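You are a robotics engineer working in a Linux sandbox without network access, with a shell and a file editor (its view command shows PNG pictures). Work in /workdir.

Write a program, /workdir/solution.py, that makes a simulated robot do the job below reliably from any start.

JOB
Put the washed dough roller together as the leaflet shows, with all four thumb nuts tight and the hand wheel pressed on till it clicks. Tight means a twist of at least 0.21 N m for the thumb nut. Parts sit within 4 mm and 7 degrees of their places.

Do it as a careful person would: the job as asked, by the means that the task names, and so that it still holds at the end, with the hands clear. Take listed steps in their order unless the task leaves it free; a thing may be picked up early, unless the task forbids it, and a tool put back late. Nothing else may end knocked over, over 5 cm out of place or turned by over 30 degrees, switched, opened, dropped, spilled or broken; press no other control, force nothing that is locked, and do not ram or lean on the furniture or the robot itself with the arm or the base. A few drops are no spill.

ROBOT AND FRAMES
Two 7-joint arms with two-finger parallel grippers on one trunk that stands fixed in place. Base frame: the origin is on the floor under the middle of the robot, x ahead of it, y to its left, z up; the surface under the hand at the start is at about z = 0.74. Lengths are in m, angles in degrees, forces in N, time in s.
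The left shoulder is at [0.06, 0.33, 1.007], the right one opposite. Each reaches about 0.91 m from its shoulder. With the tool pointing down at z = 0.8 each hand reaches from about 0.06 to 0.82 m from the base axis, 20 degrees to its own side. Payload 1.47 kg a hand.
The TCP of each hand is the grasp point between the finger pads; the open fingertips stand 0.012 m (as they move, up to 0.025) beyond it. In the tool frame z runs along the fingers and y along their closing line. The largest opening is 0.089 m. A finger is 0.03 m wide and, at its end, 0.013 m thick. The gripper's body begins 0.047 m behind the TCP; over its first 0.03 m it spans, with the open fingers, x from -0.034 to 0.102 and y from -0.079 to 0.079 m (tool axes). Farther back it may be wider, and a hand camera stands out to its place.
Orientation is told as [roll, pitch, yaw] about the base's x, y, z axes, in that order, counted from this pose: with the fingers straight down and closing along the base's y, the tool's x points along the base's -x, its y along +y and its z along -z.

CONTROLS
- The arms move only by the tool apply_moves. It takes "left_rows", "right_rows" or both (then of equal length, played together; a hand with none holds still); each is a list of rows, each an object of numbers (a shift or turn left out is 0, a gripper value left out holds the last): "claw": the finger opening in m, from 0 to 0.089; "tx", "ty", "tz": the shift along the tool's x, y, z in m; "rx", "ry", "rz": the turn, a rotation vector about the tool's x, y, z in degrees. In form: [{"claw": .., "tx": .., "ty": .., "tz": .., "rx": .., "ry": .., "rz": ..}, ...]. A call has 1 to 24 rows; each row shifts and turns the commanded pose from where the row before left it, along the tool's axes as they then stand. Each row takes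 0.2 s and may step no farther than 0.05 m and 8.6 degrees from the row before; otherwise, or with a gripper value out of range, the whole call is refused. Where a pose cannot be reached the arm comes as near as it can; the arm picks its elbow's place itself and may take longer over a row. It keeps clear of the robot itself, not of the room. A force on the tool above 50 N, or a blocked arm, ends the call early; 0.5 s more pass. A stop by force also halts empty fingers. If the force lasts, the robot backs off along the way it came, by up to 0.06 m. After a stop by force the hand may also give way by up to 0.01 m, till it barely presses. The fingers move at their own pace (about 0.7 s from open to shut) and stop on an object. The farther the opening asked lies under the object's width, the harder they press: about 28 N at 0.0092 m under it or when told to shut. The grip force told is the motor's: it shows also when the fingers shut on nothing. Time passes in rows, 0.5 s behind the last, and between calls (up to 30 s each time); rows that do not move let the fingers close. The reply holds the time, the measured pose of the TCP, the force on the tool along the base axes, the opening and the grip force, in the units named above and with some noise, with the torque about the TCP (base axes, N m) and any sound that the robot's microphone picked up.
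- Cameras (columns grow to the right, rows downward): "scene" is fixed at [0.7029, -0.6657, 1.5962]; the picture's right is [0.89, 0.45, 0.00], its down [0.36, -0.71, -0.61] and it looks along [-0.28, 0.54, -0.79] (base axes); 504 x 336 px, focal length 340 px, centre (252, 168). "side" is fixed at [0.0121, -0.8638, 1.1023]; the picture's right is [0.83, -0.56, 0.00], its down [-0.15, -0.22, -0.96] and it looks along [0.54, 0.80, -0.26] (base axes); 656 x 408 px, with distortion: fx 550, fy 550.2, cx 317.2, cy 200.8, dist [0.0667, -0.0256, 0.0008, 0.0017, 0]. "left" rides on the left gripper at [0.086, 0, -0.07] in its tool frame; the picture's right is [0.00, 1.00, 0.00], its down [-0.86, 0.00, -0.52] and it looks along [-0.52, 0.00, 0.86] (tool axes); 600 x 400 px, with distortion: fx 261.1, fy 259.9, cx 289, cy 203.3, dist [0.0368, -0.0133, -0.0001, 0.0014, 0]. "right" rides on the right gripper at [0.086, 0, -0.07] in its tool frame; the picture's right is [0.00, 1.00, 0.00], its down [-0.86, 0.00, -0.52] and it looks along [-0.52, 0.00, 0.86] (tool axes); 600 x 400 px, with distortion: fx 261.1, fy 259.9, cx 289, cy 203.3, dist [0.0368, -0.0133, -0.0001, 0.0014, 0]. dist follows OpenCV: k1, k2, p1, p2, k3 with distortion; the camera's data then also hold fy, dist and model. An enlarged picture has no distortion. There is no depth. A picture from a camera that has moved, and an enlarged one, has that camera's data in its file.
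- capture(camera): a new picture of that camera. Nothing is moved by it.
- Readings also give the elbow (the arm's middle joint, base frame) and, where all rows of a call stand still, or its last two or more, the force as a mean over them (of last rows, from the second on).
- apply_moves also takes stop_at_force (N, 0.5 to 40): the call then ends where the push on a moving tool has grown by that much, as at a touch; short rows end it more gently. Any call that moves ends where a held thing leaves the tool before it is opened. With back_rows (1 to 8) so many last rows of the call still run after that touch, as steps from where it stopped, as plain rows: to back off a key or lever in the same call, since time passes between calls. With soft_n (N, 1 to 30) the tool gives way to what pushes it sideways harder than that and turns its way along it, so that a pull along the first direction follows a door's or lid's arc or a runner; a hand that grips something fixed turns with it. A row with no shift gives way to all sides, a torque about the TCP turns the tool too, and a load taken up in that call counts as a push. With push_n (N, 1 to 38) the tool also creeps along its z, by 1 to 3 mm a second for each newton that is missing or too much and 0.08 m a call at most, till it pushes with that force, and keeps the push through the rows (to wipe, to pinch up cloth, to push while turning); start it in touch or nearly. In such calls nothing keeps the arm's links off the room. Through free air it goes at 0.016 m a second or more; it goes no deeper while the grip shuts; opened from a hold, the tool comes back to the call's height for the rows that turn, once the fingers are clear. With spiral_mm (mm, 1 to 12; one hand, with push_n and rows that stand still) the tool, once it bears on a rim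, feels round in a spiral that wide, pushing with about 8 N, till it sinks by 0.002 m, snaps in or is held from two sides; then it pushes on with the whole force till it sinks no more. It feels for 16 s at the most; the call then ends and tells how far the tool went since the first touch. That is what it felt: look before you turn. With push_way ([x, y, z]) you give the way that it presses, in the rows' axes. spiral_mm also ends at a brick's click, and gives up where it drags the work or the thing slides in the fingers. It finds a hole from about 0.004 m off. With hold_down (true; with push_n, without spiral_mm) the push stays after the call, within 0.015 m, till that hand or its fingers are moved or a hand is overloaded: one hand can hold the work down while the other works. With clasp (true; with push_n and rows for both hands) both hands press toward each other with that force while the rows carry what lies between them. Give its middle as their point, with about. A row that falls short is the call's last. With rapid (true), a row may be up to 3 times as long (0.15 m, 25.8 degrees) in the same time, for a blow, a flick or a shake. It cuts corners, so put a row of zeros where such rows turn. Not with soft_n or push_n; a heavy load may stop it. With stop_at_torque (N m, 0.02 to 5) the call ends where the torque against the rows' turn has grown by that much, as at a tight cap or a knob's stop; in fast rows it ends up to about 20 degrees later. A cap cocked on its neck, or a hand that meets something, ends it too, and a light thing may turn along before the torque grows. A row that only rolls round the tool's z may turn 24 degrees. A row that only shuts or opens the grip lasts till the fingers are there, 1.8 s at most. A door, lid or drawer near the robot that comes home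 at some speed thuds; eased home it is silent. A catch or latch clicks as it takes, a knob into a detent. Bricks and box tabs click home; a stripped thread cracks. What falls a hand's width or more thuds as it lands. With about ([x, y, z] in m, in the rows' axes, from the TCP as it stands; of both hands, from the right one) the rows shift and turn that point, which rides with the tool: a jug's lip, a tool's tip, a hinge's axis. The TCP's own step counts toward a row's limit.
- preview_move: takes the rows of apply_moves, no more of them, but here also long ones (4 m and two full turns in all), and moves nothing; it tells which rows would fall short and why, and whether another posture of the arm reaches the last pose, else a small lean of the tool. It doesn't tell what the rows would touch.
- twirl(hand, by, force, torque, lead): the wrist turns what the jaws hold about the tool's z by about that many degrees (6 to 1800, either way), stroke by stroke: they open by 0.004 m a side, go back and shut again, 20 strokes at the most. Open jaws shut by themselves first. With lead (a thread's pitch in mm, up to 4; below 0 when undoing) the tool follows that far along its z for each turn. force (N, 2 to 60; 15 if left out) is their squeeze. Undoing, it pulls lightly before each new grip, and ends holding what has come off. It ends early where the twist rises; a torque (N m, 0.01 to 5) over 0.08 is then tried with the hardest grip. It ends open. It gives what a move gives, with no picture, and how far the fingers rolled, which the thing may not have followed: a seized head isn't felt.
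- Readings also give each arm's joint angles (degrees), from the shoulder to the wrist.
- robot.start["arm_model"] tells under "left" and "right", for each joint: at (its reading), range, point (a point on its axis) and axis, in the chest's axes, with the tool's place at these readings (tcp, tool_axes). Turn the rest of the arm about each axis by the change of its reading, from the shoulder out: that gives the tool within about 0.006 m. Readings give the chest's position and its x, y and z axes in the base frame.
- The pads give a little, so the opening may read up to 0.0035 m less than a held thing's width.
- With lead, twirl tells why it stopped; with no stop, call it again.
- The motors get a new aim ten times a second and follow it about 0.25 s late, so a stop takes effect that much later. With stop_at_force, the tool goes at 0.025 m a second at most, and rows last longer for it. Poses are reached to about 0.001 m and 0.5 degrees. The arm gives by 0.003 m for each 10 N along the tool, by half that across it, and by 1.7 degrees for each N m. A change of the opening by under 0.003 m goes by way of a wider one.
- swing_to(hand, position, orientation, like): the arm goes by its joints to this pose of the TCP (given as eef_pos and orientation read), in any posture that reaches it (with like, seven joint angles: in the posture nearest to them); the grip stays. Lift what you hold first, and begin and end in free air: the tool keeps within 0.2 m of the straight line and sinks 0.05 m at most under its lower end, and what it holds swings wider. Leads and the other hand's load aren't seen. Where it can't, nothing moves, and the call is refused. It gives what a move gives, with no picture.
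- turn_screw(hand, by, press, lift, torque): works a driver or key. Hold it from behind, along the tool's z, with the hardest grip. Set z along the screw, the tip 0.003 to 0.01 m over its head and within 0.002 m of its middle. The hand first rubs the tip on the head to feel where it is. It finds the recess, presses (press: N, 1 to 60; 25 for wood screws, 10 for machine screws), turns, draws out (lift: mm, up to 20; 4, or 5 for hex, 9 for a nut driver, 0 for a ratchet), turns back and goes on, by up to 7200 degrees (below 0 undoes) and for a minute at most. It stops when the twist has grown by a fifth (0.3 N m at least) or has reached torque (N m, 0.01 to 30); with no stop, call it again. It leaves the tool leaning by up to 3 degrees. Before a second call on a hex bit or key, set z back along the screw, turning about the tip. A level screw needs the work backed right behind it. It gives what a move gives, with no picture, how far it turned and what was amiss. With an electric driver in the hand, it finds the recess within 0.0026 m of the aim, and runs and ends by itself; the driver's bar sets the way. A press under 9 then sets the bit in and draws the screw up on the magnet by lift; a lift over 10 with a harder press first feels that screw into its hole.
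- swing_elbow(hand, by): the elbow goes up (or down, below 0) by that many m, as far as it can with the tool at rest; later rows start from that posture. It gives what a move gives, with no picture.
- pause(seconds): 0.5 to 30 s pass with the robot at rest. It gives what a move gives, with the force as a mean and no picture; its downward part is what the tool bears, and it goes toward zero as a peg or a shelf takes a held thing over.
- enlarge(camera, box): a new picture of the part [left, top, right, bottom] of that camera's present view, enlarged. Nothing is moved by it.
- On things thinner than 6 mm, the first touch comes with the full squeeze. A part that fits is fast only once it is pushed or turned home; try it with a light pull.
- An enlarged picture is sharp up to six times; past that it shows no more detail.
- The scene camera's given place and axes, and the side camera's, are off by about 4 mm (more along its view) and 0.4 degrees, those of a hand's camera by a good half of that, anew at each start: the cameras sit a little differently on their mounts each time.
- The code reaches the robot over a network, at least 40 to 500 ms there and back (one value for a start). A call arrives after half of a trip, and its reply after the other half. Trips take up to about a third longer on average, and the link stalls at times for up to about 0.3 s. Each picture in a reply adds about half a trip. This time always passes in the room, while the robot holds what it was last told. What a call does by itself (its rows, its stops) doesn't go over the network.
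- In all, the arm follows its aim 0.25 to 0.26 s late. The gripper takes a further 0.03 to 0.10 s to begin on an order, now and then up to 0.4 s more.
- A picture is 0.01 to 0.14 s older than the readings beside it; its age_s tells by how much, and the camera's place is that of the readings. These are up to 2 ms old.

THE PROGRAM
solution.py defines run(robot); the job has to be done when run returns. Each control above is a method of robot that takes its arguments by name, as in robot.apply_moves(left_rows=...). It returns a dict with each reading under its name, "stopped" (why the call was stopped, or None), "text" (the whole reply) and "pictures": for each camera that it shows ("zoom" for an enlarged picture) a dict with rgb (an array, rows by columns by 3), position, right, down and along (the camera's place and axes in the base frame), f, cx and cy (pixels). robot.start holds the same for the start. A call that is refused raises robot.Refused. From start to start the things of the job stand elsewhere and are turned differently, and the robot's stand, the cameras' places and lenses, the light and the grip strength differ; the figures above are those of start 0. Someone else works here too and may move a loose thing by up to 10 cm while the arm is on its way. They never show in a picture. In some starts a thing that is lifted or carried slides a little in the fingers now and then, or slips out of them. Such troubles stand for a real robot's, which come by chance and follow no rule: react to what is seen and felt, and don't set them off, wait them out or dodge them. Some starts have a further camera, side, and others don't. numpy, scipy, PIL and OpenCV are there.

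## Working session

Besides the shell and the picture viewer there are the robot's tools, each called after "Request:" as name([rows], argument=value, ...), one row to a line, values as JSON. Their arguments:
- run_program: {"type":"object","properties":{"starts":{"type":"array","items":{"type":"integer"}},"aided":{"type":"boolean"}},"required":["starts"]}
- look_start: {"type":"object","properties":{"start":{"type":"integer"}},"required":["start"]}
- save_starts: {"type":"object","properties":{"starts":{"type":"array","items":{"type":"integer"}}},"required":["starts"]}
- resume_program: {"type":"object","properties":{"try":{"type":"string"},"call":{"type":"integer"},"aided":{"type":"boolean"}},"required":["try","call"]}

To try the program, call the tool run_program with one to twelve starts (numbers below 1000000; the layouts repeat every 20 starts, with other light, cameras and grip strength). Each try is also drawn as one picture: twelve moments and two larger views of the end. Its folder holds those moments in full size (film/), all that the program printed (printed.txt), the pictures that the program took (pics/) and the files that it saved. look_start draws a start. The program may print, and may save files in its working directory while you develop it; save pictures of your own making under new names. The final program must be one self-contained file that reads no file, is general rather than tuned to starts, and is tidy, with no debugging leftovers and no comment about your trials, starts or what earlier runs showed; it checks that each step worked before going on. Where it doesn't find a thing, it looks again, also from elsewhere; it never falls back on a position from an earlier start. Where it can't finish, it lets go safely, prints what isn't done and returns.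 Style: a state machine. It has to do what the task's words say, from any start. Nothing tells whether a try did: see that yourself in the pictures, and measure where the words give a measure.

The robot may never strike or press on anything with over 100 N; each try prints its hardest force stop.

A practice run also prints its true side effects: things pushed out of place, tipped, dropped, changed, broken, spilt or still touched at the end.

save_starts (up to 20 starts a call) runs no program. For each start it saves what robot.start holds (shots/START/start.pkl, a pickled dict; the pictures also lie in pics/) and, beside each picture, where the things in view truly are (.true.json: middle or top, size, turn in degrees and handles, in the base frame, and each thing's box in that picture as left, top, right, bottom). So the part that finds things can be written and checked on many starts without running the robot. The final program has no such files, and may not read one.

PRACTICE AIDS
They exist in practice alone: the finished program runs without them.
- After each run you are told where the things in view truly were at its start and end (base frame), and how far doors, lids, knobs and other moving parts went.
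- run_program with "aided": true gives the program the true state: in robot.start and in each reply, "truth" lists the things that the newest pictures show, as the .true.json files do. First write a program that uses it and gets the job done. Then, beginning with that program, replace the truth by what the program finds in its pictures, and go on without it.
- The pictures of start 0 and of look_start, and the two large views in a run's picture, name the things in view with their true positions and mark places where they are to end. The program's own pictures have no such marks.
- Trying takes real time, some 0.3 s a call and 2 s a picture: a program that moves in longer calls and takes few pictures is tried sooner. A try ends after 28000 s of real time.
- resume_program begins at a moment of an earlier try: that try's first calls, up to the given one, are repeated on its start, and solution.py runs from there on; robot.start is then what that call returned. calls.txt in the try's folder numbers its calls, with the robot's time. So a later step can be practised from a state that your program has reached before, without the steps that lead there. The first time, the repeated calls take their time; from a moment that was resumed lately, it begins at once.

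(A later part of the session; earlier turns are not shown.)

Request:
run_program(starts=[4,6,7,8,10,11,12,15,18,19], aided=true)

```text
start 4: the program ran to its end; ended at 52 s after 22 calls; force stops 0; side effects: none; picture: runs/009_start4/film.png
truly, at the start (base frame, m): roller base middle [0.408, 0.004, 0.821], turned -86.0 degrees; steel roller middle [0.333, 0.282, 0.769], turned -173.0 degrees; wooden roller middle [0.406, 0.301, 0.769], turned -173.0 degrees; side frame middle [0.51, -0.19, 0.81], turned -90.0 degrees; gap block middle [0.532, -0.111, 0.754], turned 78.0 degrees; top block middle [0.426, -0.242, 0.762], turned -143.0 degrees; top bar middle [0.555, 0.394, 0.761], turned -173.0 degrees; feed table middle [0.708, 0.349, 0.753], turned 44.0 degrees; side frame middle [0.51, -0.26, 0.81], turned -90.0 degrees; gap block middle [0.521, -0.032, 0.756], turned -13.0 degrees; top block middle [0.421, -0.165, 0.762], turned 32.0 degrees; top bar middle [0.573, 0.245, 0.761], turned -173.0 degrees; feed table middle [0.494, 0.23, 0.762], turned -83.0 degrees; hand wheel middle [0.511, -0.362, 0.775], turned 178.0 degrees; thumb nut middle [0.29, 0.056, 0.747], turned 119.0 degrees; thumb nut middle [0.589, -0.392, 0.751], turned -56.0 degrees
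truly, at the end (base frame, m): roller base middle [0.408, 0.004, 0.821], turned -86.0 degrees; steel roller middle [0.333, 0.282, 0.769], turned -173.0 degrees; wooden roller middle [0.406, 0.301, 0.769], turned -173.0 degrees; side frame middle [0.51, -0.19, 0.81], turned -90.0 degrees; gap block middle [0.532, -0.111, 0.754], turned 78.0 degrees; top block middle [0.426, -0.242, 0.762], turned -143.0 degrees; top bar middle [0.555, 0.394, 0.761], turned -173.0 degrees; feed table middle [0.708, 0.349, 0.753], turned 44.0 degrees; side frame middle [0.51, -0.26, 0.81], turned -90.0 degrees; gap block middle [0.521, -0.032, 0.756], turned -13.0 degrees; top block middle [0.421, -0.165, 0.762], turned 32.0 degrees; top bar middle [0.573, 0.245, 0.761], turned -173.0 degrees; feed table middle [0.494, 0.23, 0.762], turned -83.0 degrees; hand wheel middle [0.511, -0.362, 0.775], turned 178.0 degrees; thumb nut middle [0.29, 0.056, 0.747], turned 119.0 degrees; thumb nut middle [0.589, -0.392, 0.751], turned -56.0 degrees

start 6: the program ran to its end; ended at 45 s after 22 calls; force stops 0; side effects: none; picture: runs/009_start6/film.png
truly, at the start (base frame, m): roller base middle [0.387, 0.075, 0.821], turned 28.0 degrees; steel roller middle [0.334, 0.368, 0.769], turned -176.0 degrees; wooden roller middle [0.408, 0.384, 0.769], turned -176.0 degrees; side frame middle [0.51, -0.14, 0.81], turned -90.0 degrees; gap block middle [0.565, 0.088, 0.756], turned 43.0 degrees; top block middle [0.532, -0.391, 0.754], turned -174.0 degrees; top bar middle [0.561, 0.471, 0.761], turned -176.0 degrees; feed table middle [0.481, 0.471, 0.762], turned -86.0 degrees; side frame middle [0.51, -0.21, 0.81], turned -90.0 degrees; gap block middle [0.358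, -0.184, 0.765], turned 16.0 degrees; top block middle [0.311, -0.309, 0.762], turned 158.0 degrees; top bar middle [0.573, 0.322, 0.761], turned -176.0 degrees; feed table middle [0.493, 0.309, 0.762], turned -86.0 degrees; hand wheel middle [0.511, -0.312, 0.775], turned 178.0 degrees; thumb nut middle [0.595, -0.042, 0.747], turned -27.0 degrees; thumb nut middle [0.64, -0.248, 0.747], turned 135.0 degrees
truly, at the end (base frame, m): roller base middle [0.387, 0.075, 0.821], turned 28.0 degrees; steel roller middle [0.334, 0.368, 0.769], turned -176.0 degrees; wooden roller middle [0.408, 0.384, 0.769], turned -176.0 degrees; side frame middle [0.51, -0.14, 0.81], turned -90.0 degrees; gap block middle [0.565, 0.088, 0.756], turned 43.0 degrees; top block middle [0.532, -0.391, 0.754], turned -174.0 degrees; top bar middle [0.561, 0.471, 0.761], turned -176.0 degrees; feed table middle [0.481, 0.471, 0.762], turned -86.0 degrees; side frame middle [0.51, -0.21, 0.81], turned -90.0 degrees; gap block middle [0.358, -0.184, 0.765], turned 16.0 degrees; top block middle [0.311, -0.309, 0.762], turned 158.0 degrees; top bar middle [0.573, 0.322, 0.761], turned -176.0 degrees; feed table middle [0.493, 0.309, 0.762], turned -86.0 degrees; hand wheel middle [0.511, -0.312, 0.775], turned 178.0 degrees; thumb nut middle [0.595, -0.042, 0.747], turned -27.0 degrees; thumb nut middle [0.64, -0.248, 0.747], turned 135.0 degrees

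start 7: the program ran to its end; ended at 46 s after 22 calls; force stops 0; side effects: none; picture: runs/009_start7/film.png
truly, at the start (base frame, m): roller base middle [0.463, 0.06, 0.821], turned -89.0 degrees; steel roller middle [0.381, 0.35, 0.769], turned -180.0 degrees; wooden roller middle [0.456, 0.36, 0.769], turned -180.0 degrees; side frame middle [0.56, -0.14, 0.81], turned -90.0 degrees; gap block middle [0.582, -0.027, 0.756], turned -46.0 degrees; top block middle [0.457, -0.137, 0.762], turned 142.0 degrees; top bar middle [0.615, 0.435, 0.761], turned -180.0 degrees; feed table middle [0.535, 0.441, 0.762], turned -90.0 degrees; side frame middle [0.56, -0.21, 0.81], turned -90.0 degrees; gap block middle [0.605, 0.048, 0.756], turned 87.0 degrees; top block middle [0.398, -0.419, 0.753], turned -38.0 degrees; top bar middle [0.615, 0.285, 0.761], turned -180.0 degrees; feed table middle [0.345, 0.142, 0.758], turned 91.0 degrees; hand wheel middle [0.561, -0.312, 0.775], turned 178.0 degrees; thumb nut middle [0.325, -0.168, 0.747], turned -64.0 degrees; thumb nut middle [0.345, -0.04, 0.747], turned 34.0 degrees
truly, at the end (base frame, m): roller base middle [0.463, 0.06, 0.821], turned -89.0 degrees; steel roller middle [0.381, 0.35, 0.769], turned -180.0 degrees; wooden roller middle [0.456, 0.36, 0.769], turned -180.0 degrees; side frame middle [0.56, -0.14, 0.81], turned -90.0 degrees; gap block middle [0.582, -0.027, 0.756], turned -46.0 degrees; top block middle [0.457, -0.137, 0.762], turned 142.0 degrees; top bar middle [0.615, 0.435, 0.761], turned -180.0 degrees; feed table middle [0.535, 0.441, 0.762], turned -90.0 degrees; side frame middle [0.56, -0.21, 0.81], turned -90.0 degrees; gap block middle [0.605, 0.048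, 0.756], turned 87.0 degrees; top block middle [0.398, -0.419, 0.753], turned -38.0 degrees; top bar middle [0.615, 0.285, 0.761], turned -180.0 degrees; feed table middle [0.345, 0.142, 0.758], turned 91.0 degrees; hand wheel middle [0.561, -0.312, 0.775], turned 178.0 degrees; thumb nut middle [0.325, -0.168, 0.747], turned -64.0 degrees; thumb nut middle [0.345, -0.04, 0.747], turned 34.0 degrees

start 8: the program ran to its end; ended at 45 s after 22 calls; force stops 0; side effects: none; picture: runs/009_start8/film.png
truly, at the start (base frame, m): roller base middle [0.469, 0.095, 0.821], turned -131.0 degrees; steel roller middle [0.331, 0.399, 0.769], turned 180.0 degrees; wooden roller middle [0.406, 0.41, 0.769], turned 180.0 degrees; side frame middle [0.51, -0.09, 0.81], turned -90.0 degrees; gap block middle [0.28, -0.221, 0.757], turned -100.0 degrees; top block middle [0.625, -0.129, 0.753], turned -168.0 degrees; top bar middle [0.565, 0.485, 0.761], turned -180.0 degrees; feed table middle [0.485, 0.491, 0.762], turned -90.0 degrees; side frame middle [0.51, -0.16, 0.81], turned -90.0 degrees; gap block middle [0.396, -0.208, 0.765], turned 104.0 degrees; top block middle [0.544, -0.198, 0.762], turned -87.0 degrees; top bar middle [0.565, 0.335, 0.761], turned -180.0 degrees; feed table middle [0.485, 0.329, 0.762], turned -90.0 degrees; hand wheel middle [0.51, -0.262, 0.775], turned 178.0 degrees; thumb nut middle [0.674, -0.142, 0.747], turned 90.0 degrees; thumb nut middle [0.299, -0.039, 0.747], turned -5.0 degrees
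truly, at the end (base frame, m): roller base middle [0.469, 0.095, 0.821], turned -131.0 degrees; steel roller middle [0.331, 0.399, 0.769], turned 180.0 degrees; wooden roller middle [0.406, 0.41, 0.769], turned 180.0 degrees; side frame middle [0.51, -0.09, 0.81], turned -90.0 degrees; gap block middle [0.28, -0.221, 0.757], turned -100.0 degrees; top block middle [0.625, -0.129, 0.753], turned -168.0 degrees; top bar middle [0.565, 0.485, 0.761], turned -180.0 degrees; feed table middle [0.485, 0.491, 0.762], turned -90.0 degrees; side frame middle [0.51, -0.16, 0.81], turned -90.0 degrees; gap block middle [0.396, -0.208, 0.765], turned 104.0 degrees; top block middle [0.544, -0.198, 0.762], turned -87.0 degrees; top bar middle [0.565, 0.335, 0.761], turned -180.0 degrees; feed table middle [0.485, 0.329, 0.762], turned -90.0 degrees; hand wheel middle [0.51, -0.262, 0.775], turned 178.0 degrees; thumb nut middle [0.674, -0.142, 0.747], turned 90.0 degrees; thumb nut middle [0.299, -0.039, 0.747], turned -5.0 degrees

start 10: the program ran to its end; ended at 44 s after 22 calls; force stops 0; side effects: none; picture: runs/009_start10/film.png
truly, at the start (base frame, m): roller base middle [0.576, -0.01, 0.821], turned -91.0 degrees; steel roller middle [0.482, 0.302, 0.769], turned -175.0 degrees; wooden roller middle [0.556, 0.319, 0.769], turned -175.0 degrees; side frame middle [0.66, -0.19, 0.81], turned -90.0 degrees; gap block middle [0.77, -0.053, 0.756], turned -115.0 degrees; top block middle [0.671, -0.417, 0.762], turned 76.0 degrees; top bar middle [0.708, 0.407, 0.761], turned -175.0 degrees; feed table middle [0.606, 0.474, 0.762], turned -177.0 degrees; side frame middle [0.66, -0.26, 0.81], turned -90.0 degrees; gap block middle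 [0.572, -0.46, 0.754], turned 111.0 degrees; top block middle [0.563, -0.188, 0.762], turned -55.0 degrees; top bar middle [0.721, 0.258, 0.761], turned -175.0 degrees; feed table middle [0.642, 0.245, 0.762], turned -85.0 degrees; hand wheel middle [0.661, -0.362, 0.775], turned 178.0 degrees; thumb nut middle [0.441, -0.197, 0.749], turned -155.0 degrees; thumb nut middle [0.471, -0.394, 0.756], turned -104.0 degrees
truly, at the end (base frame, m): roller base middle [0.576, -0.01, 0.821], turned -91.0 degrees; steel roller middle [0.482, 0.302, 0.769], turned -175.0 degrees; wooden roller middle [0.556, 0.319, 0.769], turned -175.0 degrees; side frame middle [0.66, -0.19, 0.81], turned -90.0 degrees; gap block middle [0.77, -0.053, 0.756], turned -115.0 degrees; top block middle [0.671, -0.417, 0.762], turned 76.0 degrees; top bar middle [0.708, 0.407, 0.761], turned -175.0 degrees; feed table middle [0.606, 0.474, 0.762], turned -177.0 degrees; side frame middle [0.66, -0.26, 0.81], turned -90.0 degrees; gap block middle [0.572, -0.46, 0.754], turned 111.0 degrees; top block middle [0.563, -0.188, 0.762], turned -55.0 degrees; top bar middle [0.721, 0.258, 0.761], turned -175.0 degrees; feed table middle [0.642, 0.245, 0.762], turned -85.0 degrees; hand wheel middle [0.661, -0.362, 0.775], turned 178.0 degrees; thumb nut middle [0.441, -0.197, 0.749], turned -155.0 degrees; thumb nut middle [0.471, -0.394, 0.756], turned -104.0 degrees

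start 11: the program ran to its end; ended at 47 s after 22 calls; force stops 0; side effects: none; picture: runs/009_start11/film.png
truly, at the start (base frame, m): roller base middle [0.508, -0.039, 0.821], turned -174.0 degrees; steel roller middle [0.381, 0.3, 0.769], turned -180.0 degrees; wooden roller middle [0.456, 0.31, 0.769], turned -180.0 degrees; side frame middle [0.555, -0.177, 0.81], turned -91.0 degrees; gap block middle [0.523, -0.462, 0.756], turned -42.0 degrees; top block middle [0.587, -0.424, 0.758], turned -140.0 degrees; top bar middle [0.615, 0.385, 0.761], turned -180.0 degrees; feed table middle [0.712, 0.39, 0.753], turned 79.0 degrees; side frame middle [0.554, -0.247, 0.81], turned -91.0 degrees; gap block middle [0.363, -0.461, 0.756], turned 109.0 degrees; top block middle [0.665, -0.29, 0.753], turned -169.0 degrees; top bar middle [0.615, 0.235, 0.761], turned -180.0 degrees; feed table middle [0.535, 0.229, 0.762], turned -90.0 degrees; hand wheel middle [0.552, -0.349, 0.775], turned 177.0 degrees; thumb nut middle [0.449, -0.221, 0.756], turned 102.0 degrees; thumb nut middle [0.388, -0.159, 0.756], turned 6.0 degrees
truly, at the end (base frame, m): roller base middle [0.508, -0.039, 0.821], turned -174.0 degrees; steel roller middle [0.381, 0.3, 0.769], turned -180.0 degrees; wooden roller middle [0.456, 0.31, 0.769], turned -180.0 degrees; side frame middle [0.555, -0.177, 0.81], turned -91.0 degrees; gap block middle [0.523, -0.462, 0.756], turned -42.0 degrees; top block middle [0.587, -0.424, 0.758], turned -140.0 degrees; top bar middle [0.615, 0.385, 0.761], turned -180.0 degrees; feed table middle [0.712, 0.39, 0.753], turned 79.0 degrees; side frame middle [0.554, -0.247, 0.81], turned -91.0 degrees; gap block middle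 [0.363, -0.461, 0.756], turned 109.0 degrees; top block middle [0.665, -0.29, 0.753], turned -169.0 degrees; top bar middle [0.615, 0.235, 0.761], turned -180.0 degrees; feed table middle [0.535, 0.229, 0.762], turned -90.0 degrees; hand wheel middle [0.552, -0.349, 0.775], turned 177.0 degrees; thumb nut middle [0.449, -0.221, 0.756], turned 102.0 degrees; thumb nut middle [0.388, -0.159, 0.756], turned 6.0 degrees

start 12: the program ran to its end; ended at 53 s after 22 calls; force stops 0; side effects: none; picture: runs/009_start12/film.png
truly, at the start (base frame, m): roller base middle [0.528, 0.113, 0.821], turned -156.0 degrees; steel roller middle [0.381, 0.4, 0.769], turned -180.0 degrees; wooden roller middle [0.456, 0.41, 0.769], turned -180.0 degrees; side frame middle [0.56, -0.09, 0.81], turned -90.0 degrees; gap block middle [0.342, 0.058, 0.756], turned -37.0 degrees; top block middle [0.415, -0.285, 0.762], turned 176.0 degrees; top bar middle [0.615, 0.485, 0.761], turned -180.0 degrees; feed table middle [0.765, 0.479, 0.753], turned 30.0 degrees; side frame middle [0.56, -0.16, 0.81], turned -90.0 degrees; gap block middle [0.647, -0.047, 0.757], turned 151.0 degrees; top block middle [0.321, -0.241, 0.753], turned 132.0 degrees; top bar middle [0.615, 0.335, 0.761], turned -180.0 degrees; feed table middle [0.535, 0.329, 0.762], turned -90.0 degrees; hand wheel middle [0.561, -0.262, 0.775], turned 178.0 degrees; thumb nut middle [0.384, -0.029, 0.747], turned -166.0 degrees; thumb nut middle [0.34, -0.359, 0.747], turned -108.0 degrees
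truly, at the end (base frame, m): roller base middle [0.528, 0.113, 0.821], turned -156.0 degrees; steel roller middle [0.381, 0.4, 0.769], turned -180.0 degrees; wooden roller middle [0.456, 0.41, 0.769], turned -180.0 degrees; side frame middle [0.56, -0.09, 0.81], turned -90.0 degrees; gap block middle [0.342, 0.058, 0.756], turned -37.0 degrees; top block middle [0.415, -0.285, 0.762], turned 176.0 degrees; top bar middle [0.615, 0.485, 0.761], turned -180.0 degrees; feed table middle [0.765, 0.479, 0.753], turned 30.0 degrees; side frame middle [0.56, -0.16, 0.81], turned -90.0 degrees; gap block middle [0.647, -0.047, 0.757], turned 151.0 degrees; top block middle [0.321, -0.241, 0.753], turned 132.0 degrees; top bar middle [0.615, 0.335, 0.761], turned -180.0 degrees; feed table middle [0.535, 0.329, 0.762], turned -90.0 degrees; hand wheel middle [0.561, -0.262, 0.775], turned 178.0 degrees; thumb nut middle [0.384, -0.029, 0.747], turned -166.0 degrees; thumb nut middle [0.34, -0.359, 0.747], turned -108.0 degrees

start 15: the program ran to its end; ended at 46 s after 22 calls; force stops 0; side effects: none; picture: runs/009_start15/film.png
truly, at the start (base frame, m): roller base middle [0.383, 0.183, 0.821], turned -157.0 degrees; steel roller middle [0.334, 0.467, 0.769], turned 178.0 degrees; wooden roller middle [0.409, 0.475, 0.769], turned 178.0 degrees; side frame middle [0.51, -0.04, 0.81], turned -90.0 degrees; gap block middle [0.411, -0.273, 0.765], turned -10.0 degrees; top block middle [0.453, -0.176, 0.762], turned 171.0 degrees; top bar middle [0.571, 0.544, 0.761], turned 178.0 degrees; feed table middle [0.499, 0.568, 0.762], turned -106.0 degrees; side frame middle [0.51, -0.11, 0.81], turned -90.0 degrees; gap block middle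 [0.405, -0.059, 0.765], turned -74.0 degrees; top block middle [0.284, -0.224, 0.754], turned -96.0 degrees; top bar middle [0.566, 0.395, 0.761], turned 178.0 degrees; feed table middle [0.485, 0.391, 0.762], turned -92.0 degrees; hand wheel middle [0.511, -0.212, 0.775], turned 178.0 degrees; thumb nut middle [0.652, -0.204, 0.747], turned -48.0 degrees; thumb nut middle [0.3, -0.319, 0.747], turned -38.0 degrees
truly, at the end (base frame, m): roller base middle [0.383, 0.183, 0.821], turned -157.0 degrees; steel roller middle [0.334, 0.467, 0.769], turned 178.0 degrees; wooden roller middle [0.409, 0.475, 0.769], turned 178.0 degrees; side frame middle [0.51, -0.04, 0.81], turned -90.0 degrees; gap block middle [0.411, -0.273, 0.765], turned -10.0 degrees; top block middle [0.453, -0.176, 0.762], turned 171.0 degrees; top bar middle [0.571, 0.544, 0.761], turned 178.0 degrees; feed table middle [0.499, 0.568, 0.762], turned -106.0 degrees; side frame middle [0.51, -0.11, 0.81], turned -90.0 degrees; gap block middle [0.405, -0.059, 0.765], turned -74.0 degrees; top block middle [0.284, -0.224, 0.754], turned -96.0 degrees; top bar middle [0.566, 0.395, 0.761], turned 178.0 degrees; feed table middle [0.485, 0.391, 0.762], turned -92.0 degrees; hand wheel middle [0.511, -0.212, 0.775], turned 178.0 degrees; thumb nut middle [0.652, -0.204, 0.747], turned -48.0 degrees; thumb nut middle [0.3, -0.319, 0.747], turned -38.0 degrees

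start 18: the program ran to its end; ended at 45 s after 22 calls; force stops 0; side effects: none; picture: runs/009_start18/film.png
truly, at the start (base frame, m): roller base middle [0.427, 0.085, 0.821], turned -91.0 degrees; steel roller middle [0.331, 0.4, 0.769], turned -180.0 degrees; wooden roller middle [0.406, 0.41, 0.769], turned -180.0 degrees; side frame middle [0.504, -0.089, 0.81], turned -90.0 degrees; gap block middle [0.277, 0.188, 0.756], turned 48.0 degrees; top block middle [0.31, -0.135, 0.762], turned 54.0 degrees; top bar middle [0.565, 0.485, 0.761], turned -180.0 degrees; feed table middle [0.485, 0.491, 0.762], turned -90.0 degrees; side frame middle [0.504, -0.159, 0.81], turned -90.0 degrees; gap block middle [0.299, 0.134, 0.756], turned -75.0 degrees; top block middle [0.428, -0.366, 0.753], turned 37.0 degrees; top bar middle [0.565, 0.335, 0.761], turned -180.0 degrees; feed table middle [0.566, 0.055, 0.753], turned 82.0 degrees; hand wheel middle [0.504, -0.261, 0.775], turned 177.0 degrees; thumb nut middle [0.372, -0.364, 0.747], turned -108.0 degrees; thumb nut middle [0.603, -0.061, 0.747], turned 17.0 degrees
truly, at the end (base frame, m): roller base middle [0.427, 0.085, 0.821], turned -91.0 degrees; steel roller middle [0.331, 0.4, 0.769], turned -180.0 degrees; wooden roller middle [0.406, 0.41, 0.769], turned -180.0 degrees; side frame middle [0.504, -0.089, 0.81], turned -90.0 degrees; gap block middle [0.277, 0.188, 0.756], turned 48.0 degrees; top block middle [0.31, -0.135, 0.762], turned 54.0 degrees; top bar middle [0.565, 0.485, 0.761], turned -180.0 degrees; feed table middle [0.485, 0.491, 0.762], turned -90.0 degrees; side frame middle [0.504, -0.159, 0.81], turned -90.0 degrees; gap block middle [0.299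, 0.134, 0.756], turned -75.0 degrees; top block middle [0.428, -0.366, 0.753], turned 37.0 degrees; top bar middle [0.565, 0.335, 0.761], turned -180.0 degrees; feed table middle [0.566, 0.055, 0.753], turned 82.0 degrees; hand wheel middle [0.504, -0.261, 0.775], turned 177.0 degrees; thumb nut middle [0.372, -0.364, 0.747], turned -108.0 degrees; thumb nut middle [0.603, -0.061, 0.747], turned 17.0 degrees

start 19: the program ran to its end; ended at 56 s after 23 calls; force stops 0; side effects: none; picture: runs/009_start19/film.png
truly, at the start (base frame, m): roller base middle [0.431, 0.146, 0.821], turned 87.0 degrees; steel roller middle [0.282, 0.471, 0.769], turned 178.0 degrees; wooden roller middle [0.357, 0.478, 0.769], turned 178.0 degrees; side frame middle [0.46, -0.04, 0.81], turned -90.0 degrees; gap block middle [0.34, -0.076, 0.765], turned -24.0 degrees; top block middle [0.546, -0.25, 0.754], turned -66.0 degrees; top bar middle [0.52, 0.546, 0.761], turned 178.0 degrees; feed table middle [0.44, 0.556, 0.762], turned -92.0 degrees; side frame middle [0.46, -0.11, 0.81], turned -90.0 degrees; gap block middle [0.309, -0.018, 0.765], turned -4.0 degrees; top block middle [0.23, -0.058, 0.754], turned 52.0 degrees; top bar middle [0.513, 0.396, 0.761], turned 178.0 degrees; feed table middle [0.433, 0.394, 0.762], turned -92.0 degrees; hand wheel middle [0.46, -0.212, 0.775], turned 178.0 degrees; thumb nut middle [0.443, -0.283, 0.752], turned -110.0 degrees; thumb nut middle [0.387, -0.268, 0.756], turned 1.0 degrees
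truly, at the end (base frame, m): roller base middle [0.431, 0.146, 0.821], turned 87.0 degrees; steel roller middle [0.282, 0.471, 0.769], turned 178.0 degrees; wooden roller middle [0.357, 0.478, 0.769], turned 178.0 degrees; side frame middle [0.46, -0.04, 0.81], turned -90.0 degrees; gap block middle [0.34, -0.076, 0.765], turned -24.0 degrees; top block middle [0.546, -0.25, 0.754], turned -66.0 degrees; top bar middle [0.52, 0.546, 0.761], turned 178.0 degrees; feed table middle [0.44, 0.556, 0.762], turned -92.0 degrees; side frame middle [0.46, -0.11, 0.81], turned -90.0 degrees; gap block middle [0.309, -0.018, 0.765], turned -4.0 degrees; top block middle [0.23, -0.058, 0.754], turned 52.0 degrees; top bar middle [0.513, 0.396, 0.761], turned 178.0 degrees; feed table middle [0.433, 0.394, 0.762], turned -92.0 degrees; hand wheel middle [0.46, -0.212, 0.775], turned 178.0 degrees; thumb nut middle [0.443, -0.283, 0.752], turned -110.0 degrees; thumb nut middle [0.387, -0.268, 0.756], turned 1.0 degrees
right (0.5, np.float64(-0.17400000000000002), 0.74) 90 None 0.0043 0.2 roll -81.2 -74 slack 0.179
```

```bash
cd /workdir; ls runs
```

```text
002_start1
003_start0
004_start0
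005_start0
006_start0
007_start0
008_start1
008_start19
008_start5
009_start10
009_start11
009_start12
009_start15
009_start18
009_start19
009_start4
009_start6
009_start7
009_start8
```

```bash
cd /workdir && ls && wc -l src/* dev/* && cat src/00_head.py src/10_shapes.py
```

```text
dev
pics
runs
shots
solution.py
src
start0
      84 src/00_head.py
     103 src/10_shapes.py
     104 src/11_parts.py
     123 src/20_arm.py
      31 src/30_camera.py
      46 dev/calib_try.py
      22 dev/collect.py
     152 dev/dims.py
      23 dev/dims_state.pkl
      35 dev/lib0.py
      40 dev/lib1.py
      14 dev/mos.py
       0 dev/s7
      18 dev/tile.py
   11563 dev/tile_left0.png
   11231 dev/tile_left1.png
   11372 dev/tile_right0.png
   11481 dev/tile_right1.png
    8938 dev/tile_scene0.png
    8426 dev/tile_scene1.png
    7991 dev/v.png
   71797 totalwc: dev/s7: Is a directory
```

```bash
cd /workdir && cat src/11_parts.py src/20_arm.py src/30_camera.py dev/collect.py
```

```text
# Each part's x runs along the rollers when it is fitted, and its z up.
PLATE_TOP = 0.012
FRAME_X, ROD_Y, ROD_TOP = 0.085, 0.036, 0.162
PEG_X, PEG_Y, PEG_SHOULDER, PEG_TOP = 0.050, 0.054, 0.064, 0.074
FRAME_HEIGHT, SLOT_FLOOR, SLOT_HALF = 0.1226, 0.032, 0.009


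def base_shape():
    solids = [box(span(0.110), span(0.070), (0, PLATE_TOP), RED)]
    for i, j in itertools.product(SIGNS, SIGNS):
        rod, peg = np.array([i * FRAME_X, j * ROD_Y, 0]), np.array([i * PEG_X, j * PEG_Y, 0])
        solids += [
            turned(Z, rod, [(PLATE_TOP, 0.004), (ROD_TOP - 0.005, 0.004), (ROD_TOP, 0.002)], STEEL),
            turned(Z, peg, [(PLATE_TOP, 0.007), (PEG_SHOULDER, 0.007)], STEEL),
            turned(Z, peg, [(PEG_SHOULDER, 0.0035), (PEG_TOP - 0.003, 0.0035), (PEG_TOP, 0.002)], STEEL)]
    return Shape(solids, spacing=0.004)


def frame_shape():
    solids = [box(span(0.010), span(0.048), (0, SLOT_FLOOR), WHITE)]
    for j in SIGNS:
        outline = [(SLOT_HALF, SLOT_FLOOR), (0.048, SLOT_FLOOR), (0.048, FRAME_HEIGHT),
                   (SLOT_HALF + 0.004, FRAME_HEIGHT), (SLOT_HALF, FRAME_HEIGHT - 0.004)]
        solids.append(Solid([(x, j * y, z) for x in span(0.010) for y, z in outline], WHITE))
    holes = [(Z, (0, j * ROD_Y, FRAME_HEIGHT), 0.005) for j in SIGNS]
    return Shape(solids, holes, spacing=0.003)


def roller_shape(colour, with_stub):
    solids = [turned(X, 0 * X, [(-0.068, 0.020), (0.068, 0.020)], colour)]
    solids += [turned(X, 0 * X, [(i * 0.068, 0.008), (i * 0.097, 0.008)], STEEL) for i in SIGNS]
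    if with_stub:
        solids.append(turned(X, 0 * X, [(0.097, 0.006), (0.114, 0.006), (0.1175, 0.0035)], STEEL))
    return Shape(solids, spacing=0.003)


def block_shape(height, colour):
    half = height / 2
    core = [(x, j * y, k * z) for x in span(0.010) for j in SIGNS for k in SIGNS
            for y, z in ((0.008, half - 0.003), (0.0055, half))]
    solids = [Solid(core, colour), box(span(0.0125), span(0.008), span(half - 0.004), colour)]
    solids += [box((i * 0.0125, i * 0.014), span(0.014), span(half - 0.003), colour) for i in SIGNS]
    return Shape(solids, spacing=0.0015)


def feed_table_shape():
    solids = [box(span(0.066), span(0.029), (0, 0.009), GREEN)]
    solids += [box((i * 0.060, i * 0.066), span(0.029), (0.009, 0.0255), GREEN) for i in SIGNS]
    return Shape(solids, [(Z, (i * PEG_X, 0, 0.009), 0.0045) for i in SIGNS], spacing=0.003)


def bar_shape():
    return Shape([box(span(0.010), span(0.048), span(0.005), STEEL)],
                 [(k * Z, (0, j * ROD_Y, k * 0.005), 0.005) for j in SIGNS for k in SIGNS])


def nut_shape():
    return Shape([turned(Z, 0 * Z, [(0.004, 0.015), (0.015, 0.015)], BLACK),
                  turned(Z, 0 * Z, [(0, 0.009), (0.004, 0.009)], BLACK)],
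                 [(Z, (0, 0, 0.015), 0.004), (-Z, (0, 0, 0), 0.004)])


def wheel_shape():
    return Shape([turned(X, 0 * X, [(-0.007, 0.026), (0.007, 0.026)], BLACK),
                  turned(X, 0 * X, [(-0.019, 0.011), (-0.007, 0.011)], BLACK),
                  turned(X, 0.017 * Z, [(0.007, 0.0055), (0.031, 0.0055), (0.033, 0.004)], RED)])


SHAPES = {
    "base": base_shape(), "side frame": frame_shape(),
    "steel roller": roller_shape(STEEL, True), "wooden roller": roller_shape(ORANGE, False),
    "gap block": block_shape(0.032, YELLOW), "top block": block_shape(0.026, BLUE),
    "feed table": feed_table_shape(), "top bar": bar_shape(),
    "thumb nut": nut_shape(), "hand wheel": wheel_shape(),
}


def fingertip(opening):
    """How far the fingertips stand beyond the TCP: they swing on an arc."""
    return np.sqrt(0.055 ** 2 - (opening / 2 - 0.009) ** 2) - 0.030


@functools.lru_cache(maxsize=None)
def gripper_shape(opening_mm):
    """The hand in the tool frame; the first two solids are the fingers."""
    pad, tip = opening_mm / 2000, fingertip(opening_mm / 1000)
    solids = [box(span(0.015), (j * pad, j * (pad + 0.013)), (tip - 0.042, tip)) for j in SIGNS]
    for j in SIGNS:
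        links = [(pad, tip - 0.042), (pad + 0.016, tip - 0.042), (pad + 0.032, tip - 0.060),
                 (pad + 0.026, tip - 0.070), (0.3 * pad + 0.012, -0.050)]
        solids.append(Solid([(x, j * y, z) for x in span(0.014) for y, z in links]))
    housing = [(i * x, j * 0.052, z) for i in SIGNS for j in SIGNS for x, z in ((0.025, -0.047), (0.039, -0.155))]
    camera = carry(CAMERA_MOUNT, list(itertools.product(span(0.014), span(0.014), (-0.026, 0.002))))
    solids += [
        Solid(housing), box(span(0.008), span(0.087), (-0.095, -0.045)),
        box((-0.058, -0.030), span(0.018), (-0.123, -0.083)), Solid(camera),
        Solid([(x, y, z + dz) for x, z in ((0.035, -0.125), (0.085, -0.092)) for y in span(0.006) for dz in span(0.006)]),
        turned(Z, 0 * Z, [(-0.155, 0.048), (-0.19, 0.048), (-0.21, 0.075), (-0.31, 0.075)])]
    return Shape(solids, spacing=0.006)


CAMERA_MOUNT = shift(0.0858, 0, -0.07) @ turn(Y, -31.1) @ turn(Z, 90)


# ------------------------------------------------------------------ arms

class Trouble(Exception):
    """A step did not work out; the state machine decides what follows."""


class Dropped(Trouble):
    """The held part has left the fingers."""


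def lean_and_yaw(tool):
    """Splits a tool's orientation into a yaw (degrees) and a lean from the vertical (a rotation vector)."""
    axis = np.cross(-Z, tool[:3, 2])
    lean = unit(axis) * np.arctan2(np.linalg.norm(axis), -tool[2, 2])
    return lean, heading(pose(axes=rotation(-lean)) @ tool @ POINTING_DOWN)


def upright_tool(place, yaw, lean=(0, 0, 0)):
    return pose(place, rotation(lean)) @ turn(Z, yaw) @ POINTING_DOWN


def wrapped(degrees):
    return (degrees + 180) % 360 - 180


class Arm:
    """One arm: where it is, where it can go, and the calls that move it."""

    def __init__(self, robot, side):
        self.robot, self.side = robot, side
        self.sign = 1 if side == "left" else -1
        model = robot.start["arm_model"][side]
        points, tcp, along = np.array(model["point"]), np.array(model["tcp"]), np.array(model["tool_axes"][2])
        self.shoulder = points[1] + robot.start["chest position"]
        self.length = np.linalg.norm(points[3] - points[1]) + np.linalg.norm(points[4] - points[3])
        self.wrist_behind = (tcp - points[5]) @ along
        self.wrist_aside = np.linalg.norm(tcp - points[5] - self.wrist_behind * along)
        self.read(robot.start)
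        self.camera = Camera(self)

    def read(self, reply):
        self.reply = reply
        self.now = tool_pose(reply[self.side + "_eef_pos"], reply[self.side + "_orientation"])
        self.width = reply[self.side + "_width"]
        self.force = np.array(reply[self.side + "_wrist_force"])
        self.torque = np.array(reply[self.side + "_ft_torque"])
        self.roll = reply[self.side + "_joint angles"][6]

    def bearing(self, tool):
        return np.degrees(np.arctan2(*(tool[:3, 3] - self.shoulder)[1::-1]))

    def roll_for(self, tool):
        """About where the last joint stands at this pose, in degrees from its middle."""
        return self.sign * wrapped(lean_and_yaw(tool)[1] - self.bearing(tool) - 180)

    def slack(self, tool):
        """How much longer the arm is than this pose needs."""
        to_hand = tool[:3, 3] - self.wrist_behind * tool[:3, 2] - self.shoulder
        along = to_hand @ tool[:3, 2]
        stretch = np.hypot(np.linalg.norm(to_hand - along * tool[:3, 2]) - self.wrist_aside, along)
        return min(self.length - stretch, stretch - 0.12)

    def reaches(self, tool):
        return self.slack(tool) > 0.012 and abs(self.roll_for(tool)) < 145

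    def pulled_in(self, tool, slack=0.02):
        """The pose, drawn level toward the shoulder as far as it takes to reach it."""
        way = unit((self.shoulder - tool[:3, 3]) * (1, 1, 0))
        for _ in range(30):
            if self.slack(tool) < slack:
                tool = moved(tool, 0.01 * way)
        return tool

    def between(self, start, goal, step, degrees=8.0):
        """Poses from start to goal, turning the way round that the last joint allows."""
        (lean, yaw), (goal_lean, goal_yaw) = lean_and_yaw(start), lean_and_yaw(goal)
        roll = self.roll_for(start)
        if apart(start, self.now)[1] < 5:
            roll = self.roll + wrapped(roll - self.roll)
        spin = wrapped(goal_yaw - yaw)
        if abs(spin) > 10:
            spin = self.sign * (self.roll_for(goal) - roll) + self.bearing(goal) - self.bearing(start)
        way = goal[:3, 3] - start[:3, 3]
        angle = np.hypot(spin, np.degrees(np.linalg.norm(goal_lean - lean)))
        count = max(1, int(np.ceil(max(np.linalg.norm(way) / step, angle / degrees))))
        return [upright_tool(start[:3, 3] + share * way, yaw + share * spin, lean + share * (goal_lean - lean))
                for share in np.arange(1, count + 1) / count]

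    def play(self, rows, **options):
        """Sends rows; returns why they were stopped, or None."""
        for first in range(0, len(rows), 24):
            self.read(self.robot.apply_moves(**{self.side + "_rows": rows[first:first + 24]}, **options))
            if self.reply["stopped"]:
                break
        return self.reply["stopped"]

    def move(self, *goals, step=0.04, rest=2, claw=None, **options):
        """Goes through the goals in straight lines; returns why it was stopped, or None."""
        rows, last = [], self.now
        for goal in goals:
            for target in self.between(last, goal, step):
                change = inverse(last) @ target
                values = np.r_[change[:3, 3], np.degrees(rotation_vector(change[:3, :3]))]
                rows.append(dict(zip(("tx", "ty", "tz", "rx", "ry", "rz"), values.tolist())))
                last = target
        if claw is not None:
            rows[0]["claw"] = claw
        return self.play(rows + [{"tx": 0.0}] * rest, **options)

    def settle(self, goal, within=0.0006):
        """Corrects the aim until the measured pose is the goal."""
        for _ in range(4):
            distance, angle = apart(self.now, goal)
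            if distance < within and angle < 0.4:
                break
            gain = 1.0 if distance > 0.0015 else 0.7
            if self.move(nudge(self.now, gain * twist_between(self.now, goal))):
                break

    def fingers(self, opening):
        self.play([{"claw": float(opening)}])


# ------------------------------------------------------------------ cameras

class Camera:
    """A hand camera, with the corrections that calibration finds for it."""

    def __init__(self, arm):
        self.arm = arm
        self.mount = CAMERA_MOUNT
        self.offsets = []
        self.cast = np.zeros(2)
        self.lens = arm.robot.start["pictures"][arm.side]

    def take(self, box=None):
        robot, side = self.arm.robot, self.arm.side
        if box is None:
            picture = robot.capture(camera=side)["pictures"][side]
        else:
            picture = robot.enlarge(camera=side, box=box)["pictures"]["zoom"]
        return View(self, picture)


def looking_at(point, yaw, distance, tilt=0.0):
    """The tool pose whose camera has the point in the middle of the view that the fingers leave free.

    At tilt 0 the tool is upright; a positive tilt makes the camera look more level.
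    """
    eye = upright_tool(0 * Z, yaw) @ turn(Y, -tilt) @ CAMERA_MOUNT
    way = eye[:3, :3] @ rotation(X * np.radians(15)) @ Z
    return pose(point - distance * way, eye[:3, :3]) @ inverse(CAMERA_MOUNT)


import pickle
class View:
    def __init__(s,cam,p): s.p=p
def run(robot):
    arms={h:Arm(robot,h) for h in HANDS}
    base=np.array([t for t in robot.start['truth'] if t['name']=='roller base'][0]['centre']) if isinstance(robot.start['truth'],list) else np.array([t for t in robot.start['truth']['things'] if t['name']=='roller base'][0]['centre'])
    base[2]=.74
    park={h:upright_tool((.26,np.clip(base[1]+arms[h].sign*.38,-.5,.52),1.08),100*arms[h].sign) for h in HANDS}
    out={'start':robot.start,'views':[]}
    arms['right'].move(park['right'])
    for h in HANDS:
        a=arms[h]; s=a.sign
        for p,yaw,tilt in [((.5,base[1]+s*.32,.74),90,-10),((.52,base[1]+s*.28,.74),190,-10),((.5,base[1],.74),270,0),(base,150,5),(base+(.08,0,0),30,15)]:
            g=a.pulled_in(looking_at(np.array(p),s*yaw,.40,tilt))
            if not a.reaches(g): print('unreachable',h,yaw,round(a.slack(g),3),round(a.roll_for(g)))
            st=a.move(g)
            d,an=apart(a.now,g)
            if st or d>.004: print(h,p,yaw,st,round(d,4),round(an,1),'roll',a.roll,round(a.roll_for(g)),'slack',round(a.slack(g),3))
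            r=robot.capture(camera=h)
            out['views'].append((h,r['pictures'][h],{k:v for k,v in a.reply.items() if k!='pictures'},r.get('truth')))
        if h=='left': a.move(park[h])
    pickle.dump(out,open('survey.pkl','wb'))
```

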